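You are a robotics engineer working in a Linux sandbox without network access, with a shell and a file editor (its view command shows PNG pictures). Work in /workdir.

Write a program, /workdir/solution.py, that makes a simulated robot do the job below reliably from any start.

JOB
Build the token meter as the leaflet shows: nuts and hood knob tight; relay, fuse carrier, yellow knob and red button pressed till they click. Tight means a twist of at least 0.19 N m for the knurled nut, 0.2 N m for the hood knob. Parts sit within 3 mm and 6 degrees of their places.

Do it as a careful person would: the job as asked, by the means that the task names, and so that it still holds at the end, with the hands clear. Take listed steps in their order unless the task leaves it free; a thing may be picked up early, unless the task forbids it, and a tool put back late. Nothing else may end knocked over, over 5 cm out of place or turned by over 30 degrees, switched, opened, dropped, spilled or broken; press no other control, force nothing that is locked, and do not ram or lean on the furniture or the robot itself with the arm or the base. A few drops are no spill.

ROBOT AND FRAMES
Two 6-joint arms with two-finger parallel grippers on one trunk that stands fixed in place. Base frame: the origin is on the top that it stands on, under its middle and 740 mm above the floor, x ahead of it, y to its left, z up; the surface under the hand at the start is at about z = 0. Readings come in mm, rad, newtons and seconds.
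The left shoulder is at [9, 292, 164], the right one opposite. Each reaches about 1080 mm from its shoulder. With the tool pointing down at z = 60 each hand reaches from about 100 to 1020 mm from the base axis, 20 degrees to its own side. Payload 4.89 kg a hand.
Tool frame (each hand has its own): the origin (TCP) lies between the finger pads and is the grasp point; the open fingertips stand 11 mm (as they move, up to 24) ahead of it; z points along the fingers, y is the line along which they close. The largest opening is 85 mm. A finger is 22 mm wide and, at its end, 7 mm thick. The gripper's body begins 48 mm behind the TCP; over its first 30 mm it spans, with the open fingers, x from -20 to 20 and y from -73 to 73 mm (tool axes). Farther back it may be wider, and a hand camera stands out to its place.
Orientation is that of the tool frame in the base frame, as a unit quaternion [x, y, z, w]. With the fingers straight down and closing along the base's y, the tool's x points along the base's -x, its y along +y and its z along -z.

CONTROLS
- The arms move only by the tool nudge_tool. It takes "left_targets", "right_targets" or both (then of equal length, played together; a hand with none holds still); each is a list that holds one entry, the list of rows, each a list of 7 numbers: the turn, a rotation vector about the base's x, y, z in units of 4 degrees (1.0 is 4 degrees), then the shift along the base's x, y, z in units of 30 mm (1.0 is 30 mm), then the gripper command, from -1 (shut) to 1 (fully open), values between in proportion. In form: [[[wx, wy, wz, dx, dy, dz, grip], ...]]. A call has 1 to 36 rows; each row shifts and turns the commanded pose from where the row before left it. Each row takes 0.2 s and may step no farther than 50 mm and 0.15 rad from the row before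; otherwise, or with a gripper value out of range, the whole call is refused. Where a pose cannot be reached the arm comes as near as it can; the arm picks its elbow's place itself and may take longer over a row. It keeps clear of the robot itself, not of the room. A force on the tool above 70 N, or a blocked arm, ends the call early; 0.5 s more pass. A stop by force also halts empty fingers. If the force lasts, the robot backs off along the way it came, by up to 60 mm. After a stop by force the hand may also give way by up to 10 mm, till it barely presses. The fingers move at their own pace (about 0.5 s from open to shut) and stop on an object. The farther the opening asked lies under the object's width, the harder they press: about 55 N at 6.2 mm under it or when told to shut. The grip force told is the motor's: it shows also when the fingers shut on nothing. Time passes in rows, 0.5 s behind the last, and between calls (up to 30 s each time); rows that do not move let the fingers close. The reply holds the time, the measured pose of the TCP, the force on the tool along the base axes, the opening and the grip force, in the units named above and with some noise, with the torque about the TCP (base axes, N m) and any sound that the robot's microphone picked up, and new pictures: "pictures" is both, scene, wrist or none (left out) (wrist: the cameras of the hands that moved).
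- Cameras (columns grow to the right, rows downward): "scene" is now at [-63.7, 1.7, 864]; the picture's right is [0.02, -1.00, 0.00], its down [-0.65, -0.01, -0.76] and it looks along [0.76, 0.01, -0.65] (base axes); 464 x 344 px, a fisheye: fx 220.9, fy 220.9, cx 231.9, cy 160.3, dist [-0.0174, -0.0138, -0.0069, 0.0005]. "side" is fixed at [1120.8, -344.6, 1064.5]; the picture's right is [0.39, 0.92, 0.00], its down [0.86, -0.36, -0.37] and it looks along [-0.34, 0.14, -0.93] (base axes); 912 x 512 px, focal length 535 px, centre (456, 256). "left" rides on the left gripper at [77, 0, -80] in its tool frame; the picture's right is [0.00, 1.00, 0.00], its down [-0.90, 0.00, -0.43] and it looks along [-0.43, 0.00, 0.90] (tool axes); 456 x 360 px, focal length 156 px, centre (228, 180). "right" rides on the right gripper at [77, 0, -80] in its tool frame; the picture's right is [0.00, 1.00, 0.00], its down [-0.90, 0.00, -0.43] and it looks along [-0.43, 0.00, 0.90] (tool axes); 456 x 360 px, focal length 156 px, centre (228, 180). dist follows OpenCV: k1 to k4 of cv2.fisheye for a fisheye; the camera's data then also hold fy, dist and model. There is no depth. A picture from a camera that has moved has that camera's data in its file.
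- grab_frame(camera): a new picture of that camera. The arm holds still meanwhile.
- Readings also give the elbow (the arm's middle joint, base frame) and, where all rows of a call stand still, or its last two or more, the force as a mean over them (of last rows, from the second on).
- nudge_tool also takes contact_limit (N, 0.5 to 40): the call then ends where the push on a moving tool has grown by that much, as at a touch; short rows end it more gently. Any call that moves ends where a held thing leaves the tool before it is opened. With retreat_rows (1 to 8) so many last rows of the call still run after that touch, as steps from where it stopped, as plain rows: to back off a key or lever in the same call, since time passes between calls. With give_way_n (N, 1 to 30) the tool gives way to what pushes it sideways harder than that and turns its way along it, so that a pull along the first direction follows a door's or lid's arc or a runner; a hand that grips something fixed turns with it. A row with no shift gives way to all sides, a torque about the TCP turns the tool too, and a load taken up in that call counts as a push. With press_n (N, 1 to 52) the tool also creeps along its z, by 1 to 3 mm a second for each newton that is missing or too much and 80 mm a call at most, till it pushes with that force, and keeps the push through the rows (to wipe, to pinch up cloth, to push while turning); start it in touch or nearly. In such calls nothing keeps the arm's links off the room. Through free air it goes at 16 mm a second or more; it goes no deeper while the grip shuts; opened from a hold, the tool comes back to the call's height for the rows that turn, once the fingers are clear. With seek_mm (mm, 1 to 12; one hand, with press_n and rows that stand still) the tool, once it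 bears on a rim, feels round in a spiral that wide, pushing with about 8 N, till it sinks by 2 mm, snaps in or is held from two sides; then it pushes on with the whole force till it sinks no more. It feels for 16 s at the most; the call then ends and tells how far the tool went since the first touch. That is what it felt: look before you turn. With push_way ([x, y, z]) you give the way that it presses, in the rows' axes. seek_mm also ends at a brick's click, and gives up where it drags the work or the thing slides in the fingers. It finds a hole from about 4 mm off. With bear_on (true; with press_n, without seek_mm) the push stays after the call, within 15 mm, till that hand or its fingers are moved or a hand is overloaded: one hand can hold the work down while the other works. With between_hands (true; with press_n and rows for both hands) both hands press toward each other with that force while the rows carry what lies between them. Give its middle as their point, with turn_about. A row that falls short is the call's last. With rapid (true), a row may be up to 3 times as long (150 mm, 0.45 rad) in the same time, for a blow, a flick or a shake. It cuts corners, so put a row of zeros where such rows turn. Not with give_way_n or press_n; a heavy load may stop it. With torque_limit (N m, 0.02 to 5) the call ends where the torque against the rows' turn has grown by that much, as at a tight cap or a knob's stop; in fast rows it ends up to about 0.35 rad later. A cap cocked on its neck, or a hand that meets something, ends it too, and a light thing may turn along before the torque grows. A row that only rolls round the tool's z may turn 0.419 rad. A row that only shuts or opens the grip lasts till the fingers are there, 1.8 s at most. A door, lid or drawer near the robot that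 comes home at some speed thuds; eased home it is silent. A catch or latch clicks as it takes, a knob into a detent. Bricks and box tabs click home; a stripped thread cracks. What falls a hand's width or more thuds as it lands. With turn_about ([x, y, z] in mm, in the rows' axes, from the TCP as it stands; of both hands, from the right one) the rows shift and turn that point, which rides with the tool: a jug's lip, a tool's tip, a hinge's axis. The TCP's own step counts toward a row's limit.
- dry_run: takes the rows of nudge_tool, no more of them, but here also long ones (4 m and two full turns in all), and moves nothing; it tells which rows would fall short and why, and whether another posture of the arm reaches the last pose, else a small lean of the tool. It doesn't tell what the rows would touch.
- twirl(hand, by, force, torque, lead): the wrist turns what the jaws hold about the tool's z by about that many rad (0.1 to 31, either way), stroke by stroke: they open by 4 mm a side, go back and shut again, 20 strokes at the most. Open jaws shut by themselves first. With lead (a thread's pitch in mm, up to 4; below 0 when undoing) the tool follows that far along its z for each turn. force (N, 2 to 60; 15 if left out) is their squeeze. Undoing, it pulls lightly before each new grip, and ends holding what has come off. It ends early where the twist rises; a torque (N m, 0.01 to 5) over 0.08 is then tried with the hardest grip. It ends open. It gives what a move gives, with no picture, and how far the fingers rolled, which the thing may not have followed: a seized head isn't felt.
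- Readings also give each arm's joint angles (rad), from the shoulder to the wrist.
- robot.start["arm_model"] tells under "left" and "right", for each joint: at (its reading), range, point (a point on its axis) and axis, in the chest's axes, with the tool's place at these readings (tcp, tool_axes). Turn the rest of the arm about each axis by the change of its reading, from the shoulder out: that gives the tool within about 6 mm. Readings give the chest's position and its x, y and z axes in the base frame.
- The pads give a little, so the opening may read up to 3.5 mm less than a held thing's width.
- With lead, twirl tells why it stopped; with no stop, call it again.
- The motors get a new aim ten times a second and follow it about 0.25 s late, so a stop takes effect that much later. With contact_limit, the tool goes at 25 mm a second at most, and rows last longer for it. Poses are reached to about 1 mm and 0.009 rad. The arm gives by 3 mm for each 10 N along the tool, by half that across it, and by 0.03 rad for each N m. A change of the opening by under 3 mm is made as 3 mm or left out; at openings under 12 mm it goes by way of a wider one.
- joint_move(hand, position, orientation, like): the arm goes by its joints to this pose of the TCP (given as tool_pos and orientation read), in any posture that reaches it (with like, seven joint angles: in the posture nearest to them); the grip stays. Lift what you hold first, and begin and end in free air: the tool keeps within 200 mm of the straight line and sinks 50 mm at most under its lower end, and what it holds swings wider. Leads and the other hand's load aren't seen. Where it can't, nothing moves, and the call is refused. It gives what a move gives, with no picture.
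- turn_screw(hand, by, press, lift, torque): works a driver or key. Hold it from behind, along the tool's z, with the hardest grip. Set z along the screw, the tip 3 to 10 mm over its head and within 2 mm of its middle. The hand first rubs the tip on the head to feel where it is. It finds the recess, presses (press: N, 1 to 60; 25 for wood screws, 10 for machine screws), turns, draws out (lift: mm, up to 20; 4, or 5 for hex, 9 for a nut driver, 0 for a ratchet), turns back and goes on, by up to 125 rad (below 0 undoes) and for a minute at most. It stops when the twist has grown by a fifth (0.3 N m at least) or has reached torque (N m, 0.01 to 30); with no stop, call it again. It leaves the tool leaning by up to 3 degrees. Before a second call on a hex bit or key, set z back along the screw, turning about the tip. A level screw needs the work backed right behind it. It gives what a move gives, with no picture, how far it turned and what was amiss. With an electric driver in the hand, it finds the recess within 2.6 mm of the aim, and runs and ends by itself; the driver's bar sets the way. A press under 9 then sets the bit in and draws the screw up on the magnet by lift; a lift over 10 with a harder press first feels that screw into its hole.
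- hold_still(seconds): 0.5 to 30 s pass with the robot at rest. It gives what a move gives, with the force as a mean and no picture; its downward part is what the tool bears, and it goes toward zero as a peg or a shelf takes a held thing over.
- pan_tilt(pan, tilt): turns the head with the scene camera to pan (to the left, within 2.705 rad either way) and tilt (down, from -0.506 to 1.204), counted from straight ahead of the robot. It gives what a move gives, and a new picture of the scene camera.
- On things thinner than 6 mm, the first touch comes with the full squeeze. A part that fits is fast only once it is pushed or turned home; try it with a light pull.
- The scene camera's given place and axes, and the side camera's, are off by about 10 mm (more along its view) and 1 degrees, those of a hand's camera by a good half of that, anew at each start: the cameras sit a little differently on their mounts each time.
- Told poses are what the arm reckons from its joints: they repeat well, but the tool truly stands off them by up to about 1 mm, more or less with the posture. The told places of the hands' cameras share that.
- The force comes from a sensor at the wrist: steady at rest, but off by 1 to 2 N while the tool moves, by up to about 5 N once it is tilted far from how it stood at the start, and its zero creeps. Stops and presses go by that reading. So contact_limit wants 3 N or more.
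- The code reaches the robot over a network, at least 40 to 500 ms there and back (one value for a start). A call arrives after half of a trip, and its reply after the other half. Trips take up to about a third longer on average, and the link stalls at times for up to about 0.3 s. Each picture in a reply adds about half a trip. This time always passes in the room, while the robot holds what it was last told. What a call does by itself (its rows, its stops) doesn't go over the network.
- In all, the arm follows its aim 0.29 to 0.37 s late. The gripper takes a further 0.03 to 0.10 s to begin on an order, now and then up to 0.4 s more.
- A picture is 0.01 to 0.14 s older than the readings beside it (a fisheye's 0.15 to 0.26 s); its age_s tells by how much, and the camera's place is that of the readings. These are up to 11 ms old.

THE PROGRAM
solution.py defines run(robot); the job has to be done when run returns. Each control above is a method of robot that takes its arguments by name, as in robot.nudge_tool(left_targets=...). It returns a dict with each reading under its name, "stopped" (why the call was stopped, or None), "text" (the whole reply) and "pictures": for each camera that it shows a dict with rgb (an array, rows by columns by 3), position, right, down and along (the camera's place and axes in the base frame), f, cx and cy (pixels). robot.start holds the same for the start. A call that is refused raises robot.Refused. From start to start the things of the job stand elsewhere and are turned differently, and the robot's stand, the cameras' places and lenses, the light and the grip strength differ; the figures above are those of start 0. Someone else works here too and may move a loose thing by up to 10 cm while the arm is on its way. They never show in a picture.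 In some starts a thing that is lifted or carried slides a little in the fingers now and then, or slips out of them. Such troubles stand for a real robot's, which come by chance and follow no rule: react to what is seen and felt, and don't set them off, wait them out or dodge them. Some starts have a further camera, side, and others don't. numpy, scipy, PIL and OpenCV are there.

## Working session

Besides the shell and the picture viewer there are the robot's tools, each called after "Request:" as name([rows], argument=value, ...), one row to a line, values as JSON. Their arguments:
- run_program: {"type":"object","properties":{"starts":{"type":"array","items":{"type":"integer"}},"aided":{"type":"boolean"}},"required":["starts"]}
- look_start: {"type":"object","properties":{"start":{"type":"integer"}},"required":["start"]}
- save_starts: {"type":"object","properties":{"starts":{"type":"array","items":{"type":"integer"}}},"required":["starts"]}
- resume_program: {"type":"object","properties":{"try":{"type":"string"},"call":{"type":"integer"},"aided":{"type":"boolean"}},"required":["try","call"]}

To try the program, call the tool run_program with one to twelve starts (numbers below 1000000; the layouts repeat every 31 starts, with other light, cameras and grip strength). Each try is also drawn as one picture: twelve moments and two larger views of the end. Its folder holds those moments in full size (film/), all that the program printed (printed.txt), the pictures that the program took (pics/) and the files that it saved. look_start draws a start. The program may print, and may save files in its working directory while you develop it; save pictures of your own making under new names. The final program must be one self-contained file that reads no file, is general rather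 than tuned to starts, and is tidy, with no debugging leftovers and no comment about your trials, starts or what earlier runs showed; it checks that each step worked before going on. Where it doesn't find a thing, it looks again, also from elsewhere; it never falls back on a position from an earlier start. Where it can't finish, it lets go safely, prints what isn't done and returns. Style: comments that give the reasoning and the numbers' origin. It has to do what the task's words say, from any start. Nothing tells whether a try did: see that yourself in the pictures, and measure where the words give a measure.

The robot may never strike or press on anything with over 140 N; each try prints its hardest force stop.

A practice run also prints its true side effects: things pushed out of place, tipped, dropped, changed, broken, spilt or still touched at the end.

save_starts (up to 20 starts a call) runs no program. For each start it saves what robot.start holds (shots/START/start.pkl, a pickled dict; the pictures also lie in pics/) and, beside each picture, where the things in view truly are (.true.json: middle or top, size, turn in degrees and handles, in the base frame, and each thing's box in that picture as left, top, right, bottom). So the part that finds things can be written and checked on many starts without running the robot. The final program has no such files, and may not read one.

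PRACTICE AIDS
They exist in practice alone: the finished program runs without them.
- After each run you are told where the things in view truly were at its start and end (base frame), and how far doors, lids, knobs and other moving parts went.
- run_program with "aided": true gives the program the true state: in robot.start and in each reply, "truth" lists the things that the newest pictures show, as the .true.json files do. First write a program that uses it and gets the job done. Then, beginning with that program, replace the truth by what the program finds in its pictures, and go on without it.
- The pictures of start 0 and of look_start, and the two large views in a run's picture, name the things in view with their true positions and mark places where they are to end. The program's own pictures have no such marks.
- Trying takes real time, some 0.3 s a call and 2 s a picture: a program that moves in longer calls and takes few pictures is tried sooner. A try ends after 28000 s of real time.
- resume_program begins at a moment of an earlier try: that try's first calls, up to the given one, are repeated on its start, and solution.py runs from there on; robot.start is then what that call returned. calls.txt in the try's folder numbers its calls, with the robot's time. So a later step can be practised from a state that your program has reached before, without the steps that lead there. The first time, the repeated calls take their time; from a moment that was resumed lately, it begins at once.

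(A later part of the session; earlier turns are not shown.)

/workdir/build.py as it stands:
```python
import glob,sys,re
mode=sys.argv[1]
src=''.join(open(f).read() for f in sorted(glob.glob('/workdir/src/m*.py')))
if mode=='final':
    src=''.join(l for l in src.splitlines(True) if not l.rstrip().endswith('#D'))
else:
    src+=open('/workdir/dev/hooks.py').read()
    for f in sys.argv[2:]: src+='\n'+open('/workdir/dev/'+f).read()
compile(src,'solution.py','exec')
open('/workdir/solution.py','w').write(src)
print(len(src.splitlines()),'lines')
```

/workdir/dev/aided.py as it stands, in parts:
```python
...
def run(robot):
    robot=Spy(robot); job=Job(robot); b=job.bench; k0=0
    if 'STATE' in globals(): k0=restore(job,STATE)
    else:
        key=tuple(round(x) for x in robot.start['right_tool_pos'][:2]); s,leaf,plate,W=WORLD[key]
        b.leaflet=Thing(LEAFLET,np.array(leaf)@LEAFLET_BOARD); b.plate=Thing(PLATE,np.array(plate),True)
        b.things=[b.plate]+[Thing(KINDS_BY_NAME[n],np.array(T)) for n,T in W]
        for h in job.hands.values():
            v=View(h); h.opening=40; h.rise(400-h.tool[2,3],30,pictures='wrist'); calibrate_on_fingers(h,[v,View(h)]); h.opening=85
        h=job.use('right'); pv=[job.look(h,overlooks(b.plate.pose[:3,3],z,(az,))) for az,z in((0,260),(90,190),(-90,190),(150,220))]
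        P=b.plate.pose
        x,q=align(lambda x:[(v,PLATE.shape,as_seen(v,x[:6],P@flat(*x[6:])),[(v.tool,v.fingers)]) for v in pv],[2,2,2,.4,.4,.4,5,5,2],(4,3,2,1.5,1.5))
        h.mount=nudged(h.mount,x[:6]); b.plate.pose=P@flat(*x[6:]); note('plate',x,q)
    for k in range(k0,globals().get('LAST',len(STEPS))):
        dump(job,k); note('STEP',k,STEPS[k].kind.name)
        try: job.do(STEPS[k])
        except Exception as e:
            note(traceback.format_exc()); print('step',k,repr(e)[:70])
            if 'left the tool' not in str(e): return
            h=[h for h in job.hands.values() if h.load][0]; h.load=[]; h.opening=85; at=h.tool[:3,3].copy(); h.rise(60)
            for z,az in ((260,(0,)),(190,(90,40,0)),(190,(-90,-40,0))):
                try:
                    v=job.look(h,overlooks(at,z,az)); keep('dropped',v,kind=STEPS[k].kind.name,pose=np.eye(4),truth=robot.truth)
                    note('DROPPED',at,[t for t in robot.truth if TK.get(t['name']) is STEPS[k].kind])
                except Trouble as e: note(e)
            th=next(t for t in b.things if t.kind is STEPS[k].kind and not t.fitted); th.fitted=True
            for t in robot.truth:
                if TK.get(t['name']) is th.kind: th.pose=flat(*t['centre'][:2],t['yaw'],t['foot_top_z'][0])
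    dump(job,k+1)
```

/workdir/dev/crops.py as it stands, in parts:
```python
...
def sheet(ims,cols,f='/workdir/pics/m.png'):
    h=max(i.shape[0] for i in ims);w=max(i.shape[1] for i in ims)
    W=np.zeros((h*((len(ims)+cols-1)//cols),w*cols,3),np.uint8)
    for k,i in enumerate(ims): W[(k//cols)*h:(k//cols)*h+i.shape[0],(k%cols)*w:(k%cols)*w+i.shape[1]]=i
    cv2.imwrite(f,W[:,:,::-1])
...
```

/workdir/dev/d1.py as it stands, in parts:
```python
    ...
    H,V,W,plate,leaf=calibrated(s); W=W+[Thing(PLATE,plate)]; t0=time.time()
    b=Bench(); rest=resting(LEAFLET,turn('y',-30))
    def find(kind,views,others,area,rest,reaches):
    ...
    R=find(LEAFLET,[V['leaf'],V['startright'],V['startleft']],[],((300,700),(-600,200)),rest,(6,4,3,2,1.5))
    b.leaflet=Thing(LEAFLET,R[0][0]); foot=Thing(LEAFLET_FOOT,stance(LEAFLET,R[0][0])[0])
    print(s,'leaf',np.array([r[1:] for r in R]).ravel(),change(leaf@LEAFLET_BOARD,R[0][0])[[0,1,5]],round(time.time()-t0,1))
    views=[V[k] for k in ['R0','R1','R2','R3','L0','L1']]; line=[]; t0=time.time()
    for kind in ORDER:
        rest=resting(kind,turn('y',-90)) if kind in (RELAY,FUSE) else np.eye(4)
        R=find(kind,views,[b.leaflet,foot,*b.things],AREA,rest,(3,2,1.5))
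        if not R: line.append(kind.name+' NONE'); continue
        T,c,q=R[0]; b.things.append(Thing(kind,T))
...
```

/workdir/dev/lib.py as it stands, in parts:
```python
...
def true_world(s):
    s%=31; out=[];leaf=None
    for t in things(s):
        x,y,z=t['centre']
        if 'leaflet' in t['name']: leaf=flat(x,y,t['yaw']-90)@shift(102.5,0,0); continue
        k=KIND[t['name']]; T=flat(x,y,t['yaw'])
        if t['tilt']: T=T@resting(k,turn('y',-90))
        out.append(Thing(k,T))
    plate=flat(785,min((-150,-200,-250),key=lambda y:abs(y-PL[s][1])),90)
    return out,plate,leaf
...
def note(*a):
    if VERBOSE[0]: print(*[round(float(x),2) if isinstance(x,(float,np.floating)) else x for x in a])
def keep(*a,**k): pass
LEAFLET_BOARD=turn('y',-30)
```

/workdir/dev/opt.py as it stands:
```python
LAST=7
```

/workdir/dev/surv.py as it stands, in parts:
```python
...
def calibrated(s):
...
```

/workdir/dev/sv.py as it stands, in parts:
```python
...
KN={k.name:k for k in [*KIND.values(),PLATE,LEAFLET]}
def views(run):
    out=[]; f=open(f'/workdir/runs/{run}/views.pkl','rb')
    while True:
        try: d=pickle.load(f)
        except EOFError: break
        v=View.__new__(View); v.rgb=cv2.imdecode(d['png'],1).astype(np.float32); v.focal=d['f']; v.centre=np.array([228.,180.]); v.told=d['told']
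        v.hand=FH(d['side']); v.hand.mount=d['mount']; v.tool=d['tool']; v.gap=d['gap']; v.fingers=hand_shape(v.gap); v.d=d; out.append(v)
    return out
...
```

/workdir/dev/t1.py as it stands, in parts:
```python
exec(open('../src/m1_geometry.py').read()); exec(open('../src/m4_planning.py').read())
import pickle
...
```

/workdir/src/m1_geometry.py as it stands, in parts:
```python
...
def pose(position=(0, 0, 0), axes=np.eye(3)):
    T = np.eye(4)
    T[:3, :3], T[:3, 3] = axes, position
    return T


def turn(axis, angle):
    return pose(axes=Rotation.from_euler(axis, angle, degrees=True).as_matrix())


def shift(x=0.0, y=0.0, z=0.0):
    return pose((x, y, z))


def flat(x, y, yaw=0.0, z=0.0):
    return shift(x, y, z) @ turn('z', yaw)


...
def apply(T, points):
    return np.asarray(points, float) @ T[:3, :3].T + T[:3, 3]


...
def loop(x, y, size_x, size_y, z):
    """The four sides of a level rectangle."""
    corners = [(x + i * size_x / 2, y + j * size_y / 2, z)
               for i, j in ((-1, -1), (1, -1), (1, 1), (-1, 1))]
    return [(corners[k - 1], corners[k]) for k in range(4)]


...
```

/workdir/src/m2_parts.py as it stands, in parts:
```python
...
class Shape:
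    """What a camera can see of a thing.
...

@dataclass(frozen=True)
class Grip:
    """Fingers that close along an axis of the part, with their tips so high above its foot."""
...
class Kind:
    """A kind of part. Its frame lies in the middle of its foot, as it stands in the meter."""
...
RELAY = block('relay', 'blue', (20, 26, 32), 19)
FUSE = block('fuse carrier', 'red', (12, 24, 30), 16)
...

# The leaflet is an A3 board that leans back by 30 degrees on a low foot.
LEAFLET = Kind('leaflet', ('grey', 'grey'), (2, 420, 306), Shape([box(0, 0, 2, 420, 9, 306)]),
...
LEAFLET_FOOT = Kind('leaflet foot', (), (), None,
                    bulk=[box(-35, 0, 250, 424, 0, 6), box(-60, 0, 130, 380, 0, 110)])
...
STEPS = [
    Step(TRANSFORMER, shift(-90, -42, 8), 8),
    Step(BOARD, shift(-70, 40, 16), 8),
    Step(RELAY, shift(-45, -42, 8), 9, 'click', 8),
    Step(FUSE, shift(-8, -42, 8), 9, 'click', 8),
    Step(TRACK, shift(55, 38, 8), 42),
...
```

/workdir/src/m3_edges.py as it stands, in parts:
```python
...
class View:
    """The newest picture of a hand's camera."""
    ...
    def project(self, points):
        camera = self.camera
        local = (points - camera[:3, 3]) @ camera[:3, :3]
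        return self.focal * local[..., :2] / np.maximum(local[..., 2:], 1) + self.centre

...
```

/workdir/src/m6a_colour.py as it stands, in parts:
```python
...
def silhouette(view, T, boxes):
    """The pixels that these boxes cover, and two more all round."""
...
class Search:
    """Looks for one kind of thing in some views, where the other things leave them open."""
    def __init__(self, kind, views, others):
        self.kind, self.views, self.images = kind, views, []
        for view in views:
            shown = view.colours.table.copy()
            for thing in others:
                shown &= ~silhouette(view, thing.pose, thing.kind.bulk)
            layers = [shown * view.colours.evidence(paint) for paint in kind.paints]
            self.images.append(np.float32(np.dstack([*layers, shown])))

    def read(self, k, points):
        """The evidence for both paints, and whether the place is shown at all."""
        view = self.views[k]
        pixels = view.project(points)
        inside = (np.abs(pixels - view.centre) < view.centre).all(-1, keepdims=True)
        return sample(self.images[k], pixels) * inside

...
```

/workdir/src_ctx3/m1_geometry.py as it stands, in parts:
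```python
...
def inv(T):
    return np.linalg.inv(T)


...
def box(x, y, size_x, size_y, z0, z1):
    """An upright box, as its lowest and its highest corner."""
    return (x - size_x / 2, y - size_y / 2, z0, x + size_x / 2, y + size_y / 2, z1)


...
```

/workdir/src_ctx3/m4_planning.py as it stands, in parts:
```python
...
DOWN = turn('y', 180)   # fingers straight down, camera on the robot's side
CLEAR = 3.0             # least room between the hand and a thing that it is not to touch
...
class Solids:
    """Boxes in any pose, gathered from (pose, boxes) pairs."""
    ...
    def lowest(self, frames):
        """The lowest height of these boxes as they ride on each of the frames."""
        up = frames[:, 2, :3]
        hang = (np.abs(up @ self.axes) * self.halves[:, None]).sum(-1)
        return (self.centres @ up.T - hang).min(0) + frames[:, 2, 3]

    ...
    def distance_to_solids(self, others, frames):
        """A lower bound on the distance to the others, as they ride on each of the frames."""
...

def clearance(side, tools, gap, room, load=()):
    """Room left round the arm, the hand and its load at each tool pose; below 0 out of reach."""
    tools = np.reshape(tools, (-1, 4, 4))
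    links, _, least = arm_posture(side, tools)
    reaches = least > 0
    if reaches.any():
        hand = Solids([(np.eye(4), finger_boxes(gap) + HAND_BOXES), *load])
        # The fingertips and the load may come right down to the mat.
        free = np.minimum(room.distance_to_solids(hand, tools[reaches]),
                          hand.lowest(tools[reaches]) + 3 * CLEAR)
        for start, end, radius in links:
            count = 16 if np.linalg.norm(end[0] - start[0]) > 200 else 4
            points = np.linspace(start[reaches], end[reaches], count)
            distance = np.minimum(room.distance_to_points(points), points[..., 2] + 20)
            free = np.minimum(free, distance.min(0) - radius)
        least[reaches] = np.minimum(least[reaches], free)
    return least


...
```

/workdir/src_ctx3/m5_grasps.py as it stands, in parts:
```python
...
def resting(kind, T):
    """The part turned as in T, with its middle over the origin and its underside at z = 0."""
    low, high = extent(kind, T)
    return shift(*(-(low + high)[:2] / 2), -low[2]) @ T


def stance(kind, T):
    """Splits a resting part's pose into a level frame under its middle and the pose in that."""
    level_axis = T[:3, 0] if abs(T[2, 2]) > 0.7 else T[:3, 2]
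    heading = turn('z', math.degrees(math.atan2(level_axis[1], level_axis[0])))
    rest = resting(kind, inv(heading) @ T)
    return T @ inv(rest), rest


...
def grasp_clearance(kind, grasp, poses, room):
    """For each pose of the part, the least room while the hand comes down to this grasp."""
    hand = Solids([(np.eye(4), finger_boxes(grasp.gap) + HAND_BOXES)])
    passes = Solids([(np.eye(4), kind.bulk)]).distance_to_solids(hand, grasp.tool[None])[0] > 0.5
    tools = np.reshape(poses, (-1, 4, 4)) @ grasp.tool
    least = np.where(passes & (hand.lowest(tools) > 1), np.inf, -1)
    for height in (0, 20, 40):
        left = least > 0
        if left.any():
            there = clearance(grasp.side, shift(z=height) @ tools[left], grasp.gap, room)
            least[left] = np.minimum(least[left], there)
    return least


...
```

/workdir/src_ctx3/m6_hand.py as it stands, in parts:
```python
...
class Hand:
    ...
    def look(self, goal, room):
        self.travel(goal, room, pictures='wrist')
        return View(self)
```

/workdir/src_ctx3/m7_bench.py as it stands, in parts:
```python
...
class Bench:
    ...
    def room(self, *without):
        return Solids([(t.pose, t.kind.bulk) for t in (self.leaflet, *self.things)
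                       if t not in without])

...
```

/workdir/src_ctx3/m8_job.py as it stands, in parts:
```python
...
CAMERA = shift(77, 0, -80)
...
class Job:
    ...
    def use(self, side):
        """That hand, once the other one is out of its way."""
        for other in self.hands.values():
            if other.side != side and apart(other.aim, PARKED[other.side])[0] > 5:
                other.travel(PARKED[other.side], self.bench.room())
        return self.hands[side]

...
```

View /workdir/pics/m.png

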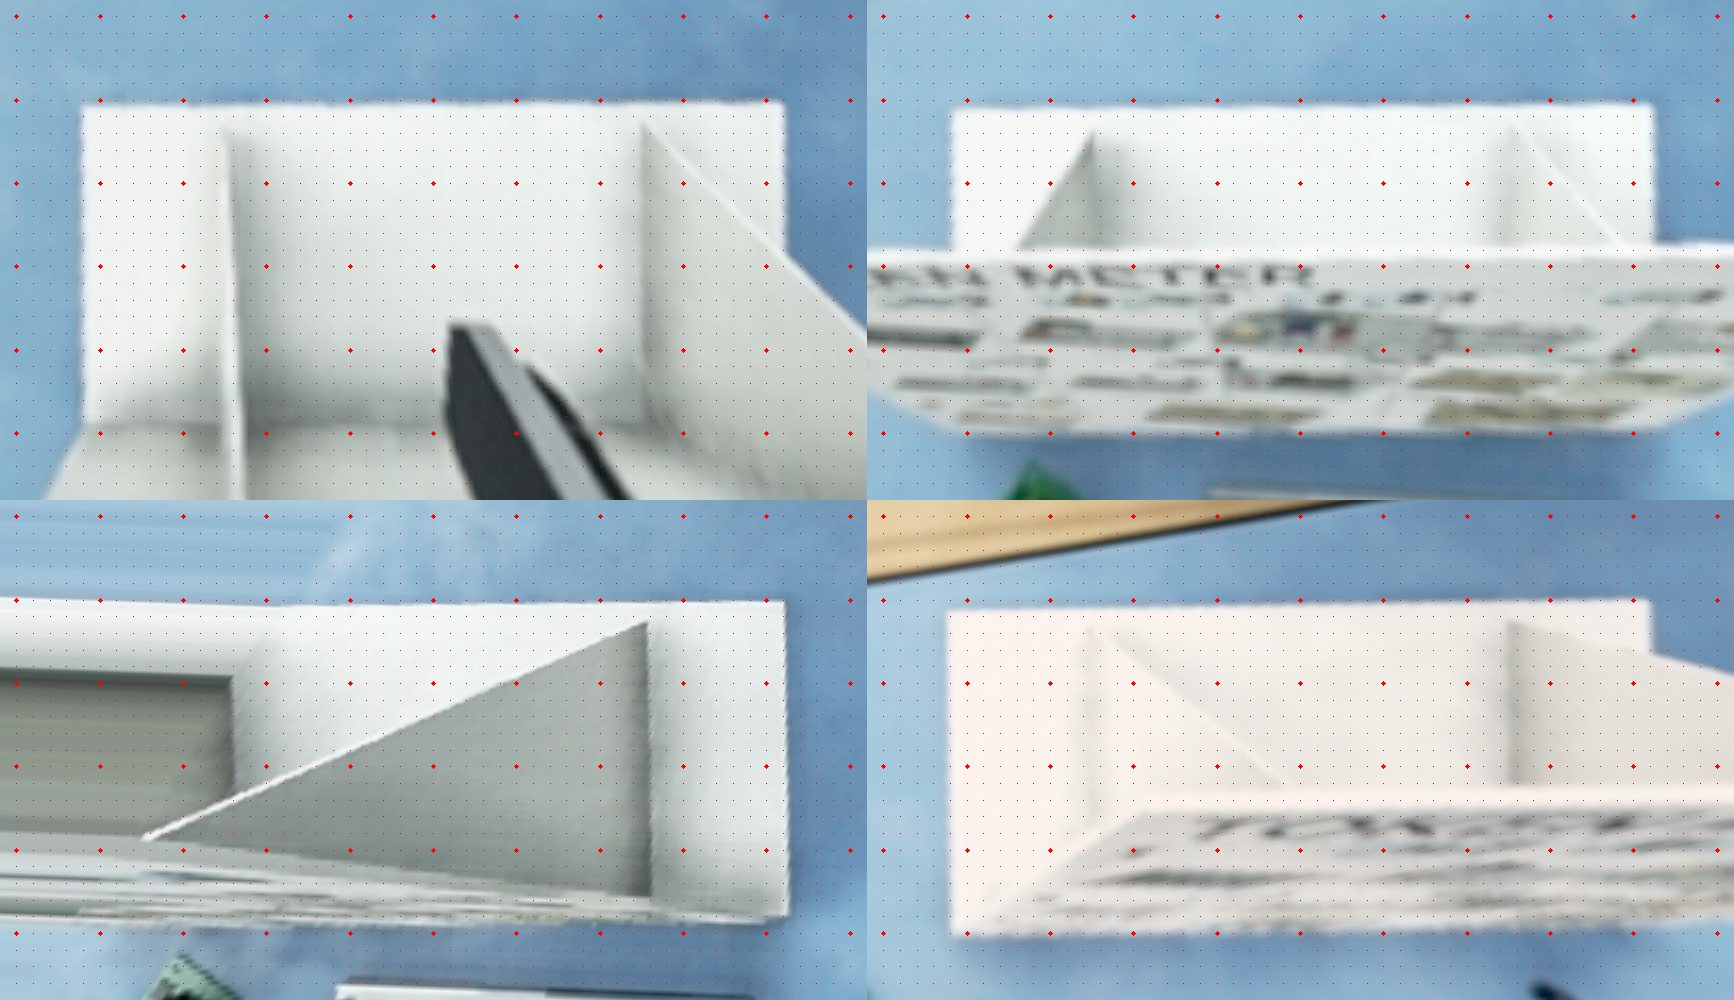

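```bash
cd /workdir && python3 - <<'E'
p='src/m2_parts.py'; s=open(p).read()
a=s.index("# The leaflet is an A3"); b=s.index('@dataclass\nclass Step')
s=s[:a]+'''# The leaflet is an A3 board that leans back by 30 degrees from the front edge of a flat foot.
LEAFLET_BOARD = shift(97, 0, 7) @ turn('y', -30)
LEAFLET = Kind('leaflet', ('grey', 'grey'), (198, 420, 265), Shape(
    [box(0, 0, 198, 420, 0, 5)],
    lines=[apply(LEAFLET_BOARD @ turn('y', -90), side) for side in loop(148.5, 0, 297, 420, 0)],
    fill=[box(91 - 0.577 * z, 0, 12, 412, z - 16, z) for z in range(18, 265, 20)]),
    turns=(0,), bulk=[box(0, 0, 198, 420, 0, 6), box(-25, 0, 120, 256, 0, 90)])


@dataclass(eq=False)
class Thing:
    kind: Kind
    pose: np.ndarray
    fitted: bool = False

    def solids(self):
        board = [(self.pose @ LEAFLET_BOARD, [box(-1, 0, 6, 424, 0, 298)])]
        return [(self.pose, self.kind.bulk), *(board if self.kind is LEAFLET else [])]


'''+s[b:]
open(p,'w').write(s)
p='src/m6a_colour.py'; s=open(p).read()
s=s.replace('''            for thing in others:
                shown &= ~silhouette(view, thing.pose, thing.kind.bulk)
''','''            for T, boxes in (solid for thing in others for solid in thing.solids()):
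                shown &= ~silhouette(view, T, boxes)
''')
open(p,'w').write(s)
p='src/m7_bench.py'; s=open(p).read()
s=s.replace('''        return Solids([(t.pose, t.kind.bulk) for t in (self.leaflet, *self.things)
                       if t not in without])''','''        return Solids([solid for t in (self.leaflet, *self.things) if t not in without
                       for solid in t.solids()])''')
open(p,'w').write(s)
p='dev/lib.py'; s=open(p).read()
s=s.replace("@shift(102.5,0,0); continue","; continue").replace("LEAFLET_BOARD=turn('y',-30)\n",""); open(p,'w').write(s)
p='dev/d1.py'; s=open(p).read()
s=s.replace("rest=resting(LEAFLET,turn('y',-30))","rest=np.eye(4)").replace("; foot=Thing(LEAFLET_FOOT,stance(LEAFLET,R[0][0])[0])","").replace("leaf@LEAFLET_BOARD","leaf").replace("b.leaflet,foot,","b.leaflet,").replace("    views=[V[k] for k in ['R0'","    if os.environ.get('LEAF'): continue\n    views=[V[k] for k in ['R0'")
open(p,'w').write(s)
E
cd dev; export OMP_NUM_THREADS=1 OPENBLAS_NUM_THREADS=1; (LEAF=1 python3 d1.py 0 1 2 3 4 5 > /tmp/a0 2>&1 & LEAF=1 python3 d1.py 6 7 8 9 10 11 > /tmp/a1 2>&1; wait; cat /tmp/a0 /tmp/a1)
cat > bv.py <<'E'
from sv import *
ims=[]
for s in (0,1,2,4,5,8):
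    V=[v for v in views(f'016_start{s}') if v.d['kind'] in('relay','fuse carrier') and v.d['tag'] in('close','above')]
    for v in V[:8]:
        k=KN[v.d['kind']]; T=v.d['pose']; c=v.project(apply(T,(0,0,15))); 
        lo=np.clip(c-36,0,(456-72,360-72)).astype(int); im=cv2.resize(v.rgb[lo[1]:lo[1]+72,lo[0]:lo[0]+72].astype(np.uint8),None,fx=3.2,fy=3.2,interpolation=cv2.INTER_CUBIC)
        f=((v.project(apply(T,(0,0,-8)))-lo)*3.2).astype(int); cv2.circle(im,tuple(f.tolist()),3,(255,255,0),-1); ims.append(im)
    ims+=[0*im]*(8-len(V[:8]))
sheet(ims,8)
E
python3 bv.py
```

```text
0 leaf [0.51 0.54 0.58 0.25 0.57 0.25] [305.17 193.03   4.08] 6.0
1 leaf [0.52 0.74 0.52 0.74 0.44 0.49] [ 0.72 -0.33  0.86] 5.7
2 leaf [0.66 0.76 0.67 0.74 0.37 0.25] [0.3  0.42 0.01] 6.0
3 leaf [0.7  0.6  0.7  0.6  0.43 0.12] [0.7  1.38 0.16] 6.5
4 leaf [0.61 0.38 0.49 0.27 0.36 0.16] [352.03 576.33  -1.02] 6.7
5 leaf [0.67 0.58 0.48 0.4  0.51 0.19] [-1.36  1.31 -0.11] 5.9
6 leaf [0.73 0.77 0.73 0.77 0.55 0.49] [-1.89  0.22  0.38] 6.3
7 leaf [0.72 0.64 0.55 0.37 0.42 0.4 ] [-0.67 -0.03  0.29] 6.3
8 leaf [0.42 0.22 0.43 0.15 0.4  0.12] [  -4.65   -0.72 -178.11] 6.6
9 leaf [0.74 0.64 0.74 0.63 0.74 0.63] [ 2.07 -0.34  0.49] 6.6
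10 leaf [0.69 0.62 0.69 0.62 0.45 0.4 ] [-1.24  0.96  0.32] 6.3
11 leaf [0.67 0.66 0.67 0.66 0.48 0.28] [0.45 0.94 0.4 ] 5.8
```

View /workdir/pics/m.png

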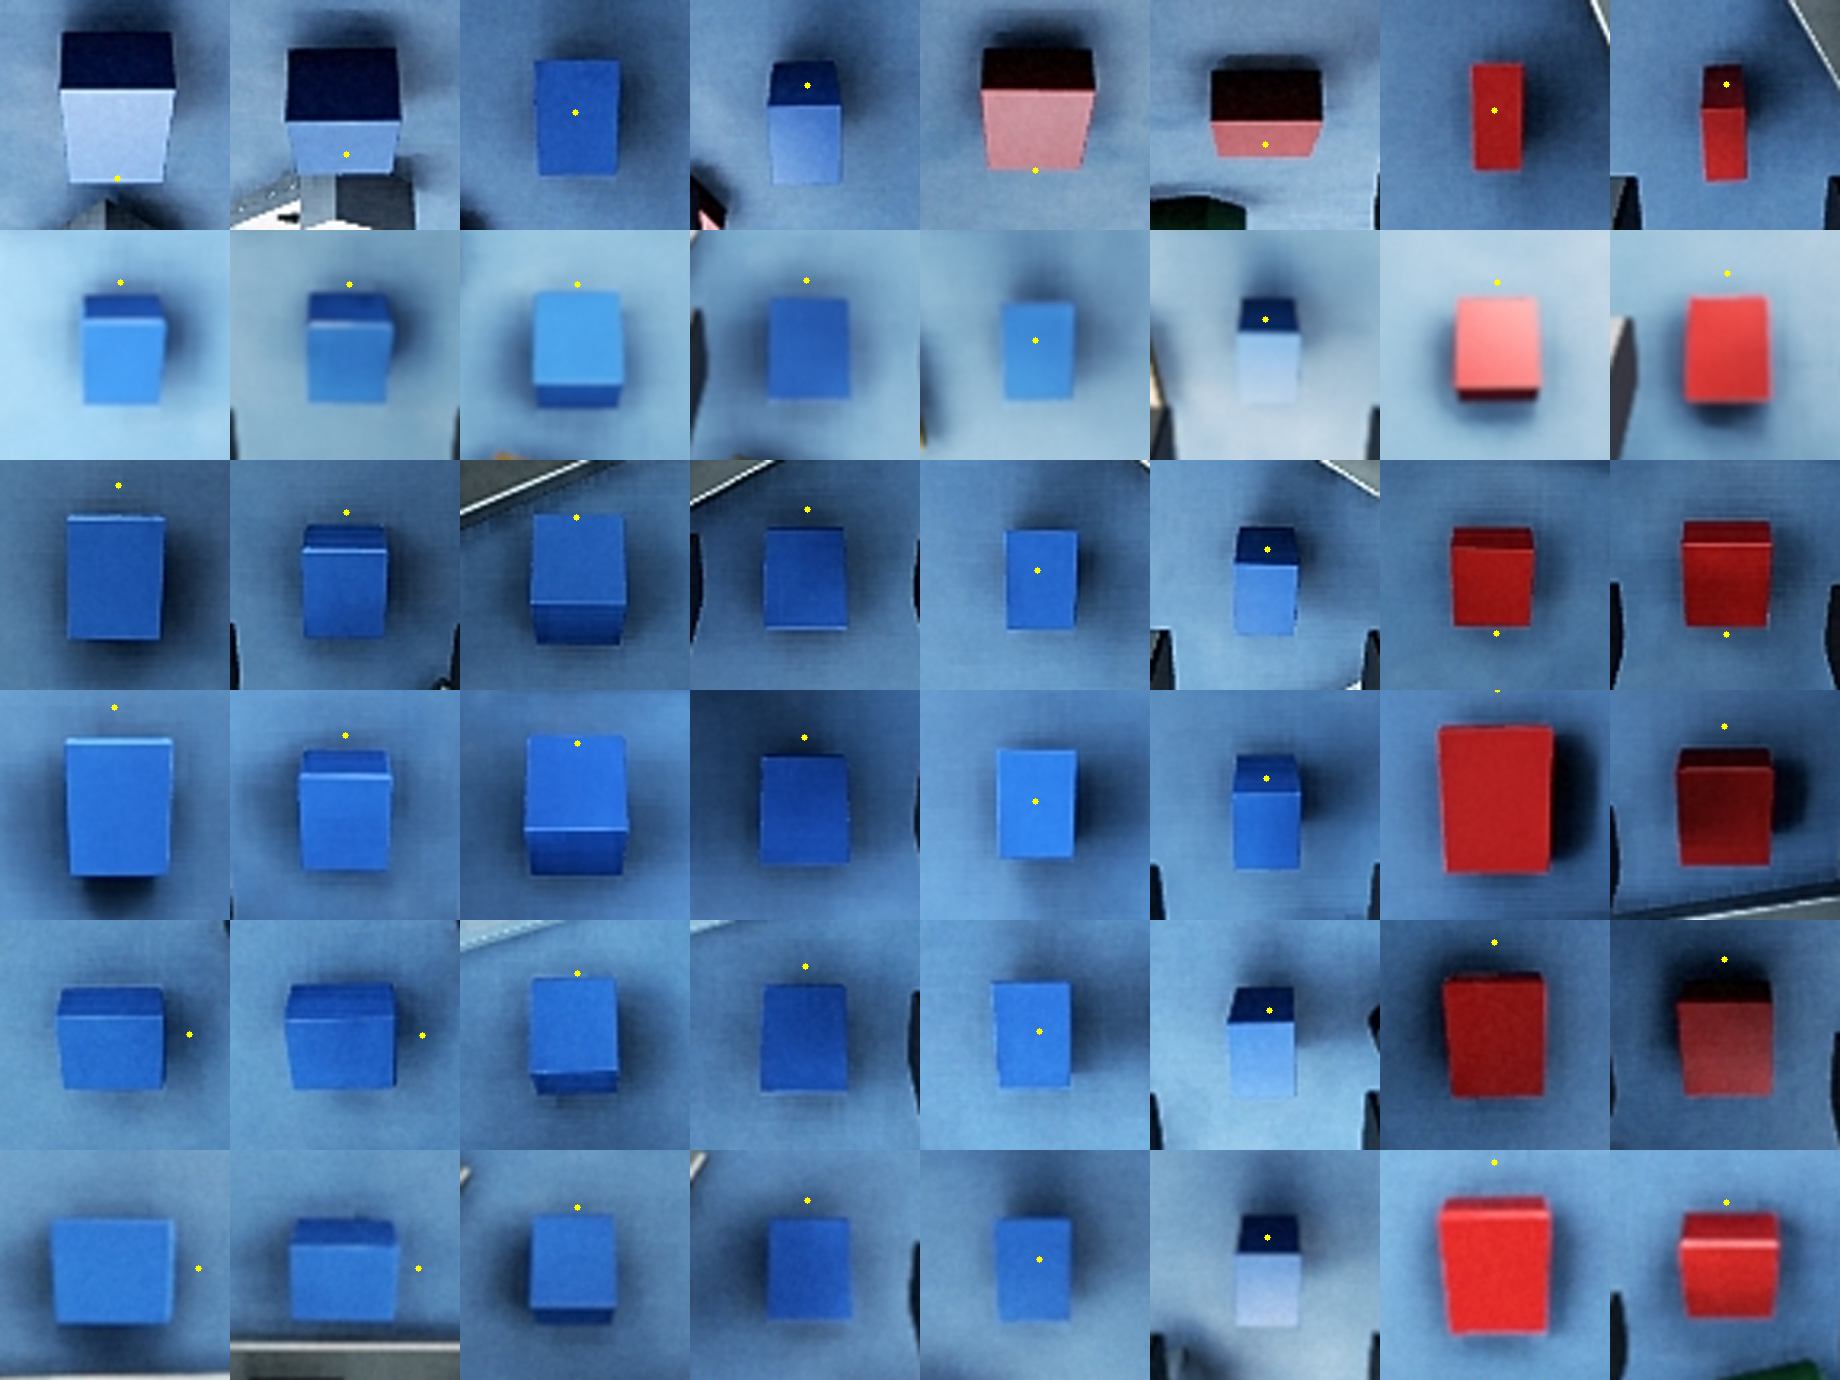

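```bash
cd /workdir
python3 - <<'E'
p='dev/aided.py'; s=open(p).read()
s=s.replace("np.array(leaf)@LEAFLET_BOARD","np.array(leaf)@shift(-98,0,0)")
s=s.replace("        for h in job.hands.values():\n            v=View(h)","        for t in b.things:\n            if globals().get('FLIP') and t.kind in (RELAY,FUSE): t.pose=t.pose@shift(z=t.kind.size[2])@turn('x',180)\n        for h in job.hands.values():\n            v=View(h)")
s=s.replace("for k in range(k0,globals().get('LAST',len(STEPS))):","for k in globals().get('ONLY',range(k0,globals().get('LAST',len(STEPS)))):")
open(p,'w').write(s)
E
echo "FLIP=True; ONLY=(2,3)" > dev/opt.py; python3 build.py dev world.txt opt.py aided.py
```

```text
1369 lines
```

Request:
run_program(starts=[0,2], aided=true)

```text
start 0: the program ran to its end; ended at 271 s after 79 calls; force stops 0; side effects: none; picture: runs/017_start0/film.png
truly, at the start (base frame, mm): timer board middle [723.0, -383.0, 13.0], turned 101.0 degrees; transformer middle [847.0, -331.0, 16.0], turned 103.0 degrees; token track middle [899.0, -547.0, 12.0], turned 51.0 degrees; gauge rail middle [930.0, -172.0, 6.0], turned -4.0 degrees; round magnet middle [943.0, -371.0, 9.0], turned 0.0 degrees; track cover middle [970.0, -89.0, 9.0], turned 89.0 degrees; cash cup middle [717.0, -526.0, 20.0], turned -177.0 degrees; meter hood middle [830.0, 85.0, 41.0], turned -3.0 degrees; relay middle [913.0, -449.0, 10.0], turned -85.0 degrees; fuse carrier middle [831.0, -405.0, 6.0], turned -115.0 degrees; knurled nut middle [665.0, -10.0, 8.0], turned -143.0 degrees; knurled nut middle [632.0, -134.0, 8.0], turned 57.0 degrees; hood knob middle [828.0, 209.0, 9.0], turned 165.0 degrees; minutes knob middle [601.0, -546.0, 9.0], turned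 175.0 degrees; return button middle [742.0, 229.0, 9.0], turned -81.0 degrees; meter leaflet middle [486.0, -231.0, 133.0], turned 86.0 degrees
truly, at the end (base frame, mm): 
step 3 Trouble('too many tries')

start 2: the program ran to its end; ended at 293 s after 98 calls; force stops 0; side effects: none; picture: runs/017_start2/film.png
truly, at the start (base frame, mm): timer board middle [812.0, -546.0, 13.0], turned -149.0 degrees; transformer middle [669.0, -593.0, 16.0], turned -37.0 degrees; token track middle [902.0, -409.0, 12.0], turned 68.0 degrees; gauge rail middle [637.0, -230.0, 6.0], turned -136.0 degrees; round magnet middle [1002.0, 35.0, 9.0], turned -119.0 degrees; track cover middle [922.0, -61.0, 9.0], turned 105.0 degrees; cash cup middle [815.0, -675.0, 20.0], turned 81.0 degrees; meter hood middle [631.0, 173.0, 41.0], turned -60.0 degrees; relay middle [685.0, -381.0, 10.0], turned -149.0 degrees; fuse carrier middle [914.0, -187.0, 6.0], turned 11.0 degrees; knurled nut middle [967.0, 150.0, 8.0], turned 38.0 degrees; knurled nut middle [860.0, 10.0, 8.0], turned 91.0 degrees; hood knob middle [929.0, 202.0, 9.0], turned -17.0 degrees; minutes knob middle [916.0, -287.0, 9.0], turned 51.0 degrees; return button middle [801.0, 130.0, 9.0], turned -91.0 degrees; meter leaflet middle [473.0, -225.0, 133.0], turned 88.0 degrees
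truly, at the end (base frame, mm): timer board middle [812.0, -546.0, 13.0], turned -149.0 degrees; transformer middle [669.0, -593.0, 16.0], turned -37.0 degrees; token track middle [902.0, -409.0, 12.0], turned 68.0 degrees; gauge rail middle [637.0, -230.0, 6.0], turned -136.0 degrees; round magnet middle [1002.0, 35.0, 9.0], turned -119.0 degrees; track cover middle [922.0, -61.0, 9.0], turned 105.0 degrees; cash cup middle [815.0, -675.0, 20.0], turned 81.0 degrees; meter hood middle [631.0, 173.0, 41.0], turned -60.0 degrees; relay middle [827.0, -241.0, 24.0], turned -90.0 degrees; fuse carrier middle [827.0, -195.0, 21.0], turned 90.0 degrees; knurled nut middle [967.0, 150.0, 8.0], turned 38.0 degrees; knurled nut middle [860.0, 10.0, 8.0], turned 91.0 degrees; hood knob middle [929.0, 202.0, 9.0], turned -17.0 degrees; minutes knob middle [916.0, -287.0, 9.0], turned 51.0 degrees; return button middle [801.0, 130.0, 9.0], turned -91.0 degrees; meter back plate middle [785.0, -200.0, 42.0], turned 90.0 degrees
```

```bash
cd /workdir/runs && for r in 017_start2 017_start0; do grep "STEP\|lowered\|press\|sought\|fitted\|TROUBLE\|MOVED\|plan" $r/log.txt | cut -c1-230; done
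```

```text
[9] STEP 2 relay
[9] plan relay right 0 26.0 False [ 698.71 -372.76   10.     24.29  -87.6    24.29] [ 730.   -354.     10.     69.28  -69.28   69.28]
[23] plan relay right 45 26.0 False [ 730.62 -352.94   10.     69.28  -69.28   69.28] [ 790. -370.    0.   -0.   -0. -120.]
[36] plan relay right 0 20 True [ 788.17 -370.67    0.     -0.     -0.   -120.  ] [ 827.39 -253.34    8.     -0.     -0.    -90.33]
[51] lowered [-0.    0.49  8.37]
[52]     nudge r 10 {'press_n': 50} t 165.4 [828.0, -251.8, 59.7] F [-16.6, 2.1, 50.6] gap 19.9 61.6  
[52] pressed [0.3  1.19 7.77]
[56] fitted relay [ 0.34  0.22  0.    0.    0.   -0.75] 0.34 [([827.0, -240.0, 25.0], -90.0, 121)]
[56] STEP 3 fuse carrier
[56] plan fuse carrier right -5 24.0 False [ 899.28 -189.86    6.   -121.5   -11.7  -121.5 ] [ 820.   -355.      6.     69.28  -69.28   69.28]
[68] plan fuse carrier right 45 24.0 False [ 820.25 -356.85    6.     69.28  -69.28   69.28] [ 820. -370.    0.   -0.   -0. -150.]
[81] plan fuse carrier right 0 12 True [ 817.25 -371.8     0.     -0.     -0.   -150.  ] [ 828.38 -215.44    8.     -0.     -0.    -90.28]
[93] lowered [0.4  0.25 8.67]
[94]     nudge r 10 {'press_n': 50} t 282.3 [829.6, -213.4, 54.2] F [-12.4, -0.1, 47.2] gap 12.0 47.2  
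[94] pressed [1.2  0.65 5.87]
[98] fitted fuse carrier [-0.58 -1.73  0.01 -0.01 -0.04  0.08] 0.95 [([827.0, -195.0, 21.0], 90.0, 57)]
[9] STEP 2 relay
[9] plan relay right 0 26.0 False [ 911.61 -433.06   10.     72.95  -66.84   72.95] [ 893.86 -438.     10.    -23.51  -87.75  -23.51]
[24] plan relay right 45 26.0 False [ 895.91 -437.38   10.    -23.51  -87.75  -23.51] [ 910. -310.    0.   -0.    0. -180.]
[39] plan relay right 0 20 True [ 909.11 -312.49    0.     -0.      0.   -180.  ] [ 826.33 -194.93    8.     -0.     -0.    -90.24]
[52] lowered [-0.27 -0.   -0.72]
[53]     nudge r 10 {'press_n': 50} t 180.1 [826.5, -195.0, 50.0] F [-16.7, -2.9, 48.9] gap 20.0 54.8  
[53] pressed [-0.27 -0.1  -1.02]
[57] fitted relay [ 0.93  0.31 -0.02 -0.    0.    0.08] 0.93 [([827.0, -195.0, 24.0], -90.0, 180)]
[57] STEP 3 fuse carrier
[57] plan fuse carrier right 45 24.0 False [ 837.34 -391.41    6.     50.54  -79.33   50.54] [ 790. -310.    0.   -0.   -0. -120.]
[70] plan fuse carrier right 0 12 True [ 792.86 -308.14    0.     -0.     -0.   -120.  ] [ 826.87 -157.65    8.13   -0.     -0.    -90.36]
[71] MOVED {'name': 'fuse carrier', 'centre': [831.0, -405.0, 6.0], 'size': [12.0, 24.0, 30.0], 'yaw': -115.0, 'tilt': 90, 'foot_top_z': [0.0, 12.0]} [ 792.86 -308.14   15.  ]
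[71] plan fuse carrier right 0 24.0 False [ 824.66 -418.59    6.    -87.26  -55.59  -87.26] [ 797.5  -327.01    6.     46.72  -80.93   46.72]
[73] TROUBLE the fuse carrier is not where it was
[73] plan fuse carrier right 0 24.0 False [ 823.14 -418.29    6.    -87.55  -55.32  -87.55] [ 797.5  -327.01    6.     46.72  -80.93   46.72]
[75] TROUBLE the fuse carrier is not where it was
[75] plan fuse carrier right 38 24.0 False [ 825.56 -418.74    6.    -87.53  -55.35  -87.53] [ 790. -340.    0.   -0.    0. -120.]
[77] TROUBLE the fuse carrier is not where it was
[77] plan fuse carrier right 0 24.0 False [ 825.   -418.47    6.    -86.9   -55.9   -86.9 ] [ 797.5  -327.01    6.     46.72  -80.93   46.72]
[79] TROUBLE the fuse carrier is not where it was
    try: job.do(STEPS[k])
```

```bash
cd /workdir
python3 - <<'E'
p='src/m4_planning.py'; s=open(p).read()
s=s.replace('def clearance(side, tools, gap, room, load=()):','def clearance(side, tools, gap, room, load=(), mat=0.0):')
s=s.replace('''        # The fingertips and the load may come right down to the mat.
        free = np.minimum(room.distance_to_solids(hand, tools[reaches]),
                          hand.lowest(tools[reaches]) + 3 * CLEAR)''','''        free = np.minimum(room.distance_to_solids(hand, tools[reaches]),
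                          hand.lowest(tools[reaches]) - mat)''')
open(p,'w').write(s)
p='src/m5_grasps.py'; s=open(p).read()
s=s.replace('''            there = clearance(grasp.side, shift(z=height) @ tools[left], grasp.gap, room)
''','''            # To grasp, the fingertips may come right down to the mat.
            there = clearance(grasp.side, shift(z=height) @ tools[left], grasp.gap, room, mat=-20)
''')
open(p,'w').write(s)
E
cat > dev/e8.py <<'E'
def closeups(point, heading):
    for distance, aside, lean in itertools.product((55, 70, 90, 120), (0, 20, -20, 40, -40), (35, 45, 25, 10)):
        yield (flat(*point[:2], heading + aside, point[2]) @ turn('y', -40) @ shift(z=distance) @ turn('y', 40 - lean) @ DOWN @ inv(CAMERA))
def _do(self, step):
    b=self.bench
    for thing in [t for t in b.things if t.kind is step.kind]:
        mid=apply(thing.pose,(0,0,thing.kind.size[2]/2)); ax=math.degrees(math.atan2(thing.pose[1,2],thing.pose[0,2]))
        hand=self.use('right' if mid[1]<0 else 'left'); hand.opening=85
        for h in (ax,ax+180):
            try: keep('bevel',self.look(hand,closeups(mid,h)),kind=thing.kind.name,pose=thing.pose)
            except Trouble as e: note(e)
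Job.do=_do
ONLY=(2,3)
E
python3 build.py dev world.txt aided.py e8.py
```

```text
1381 lines
```

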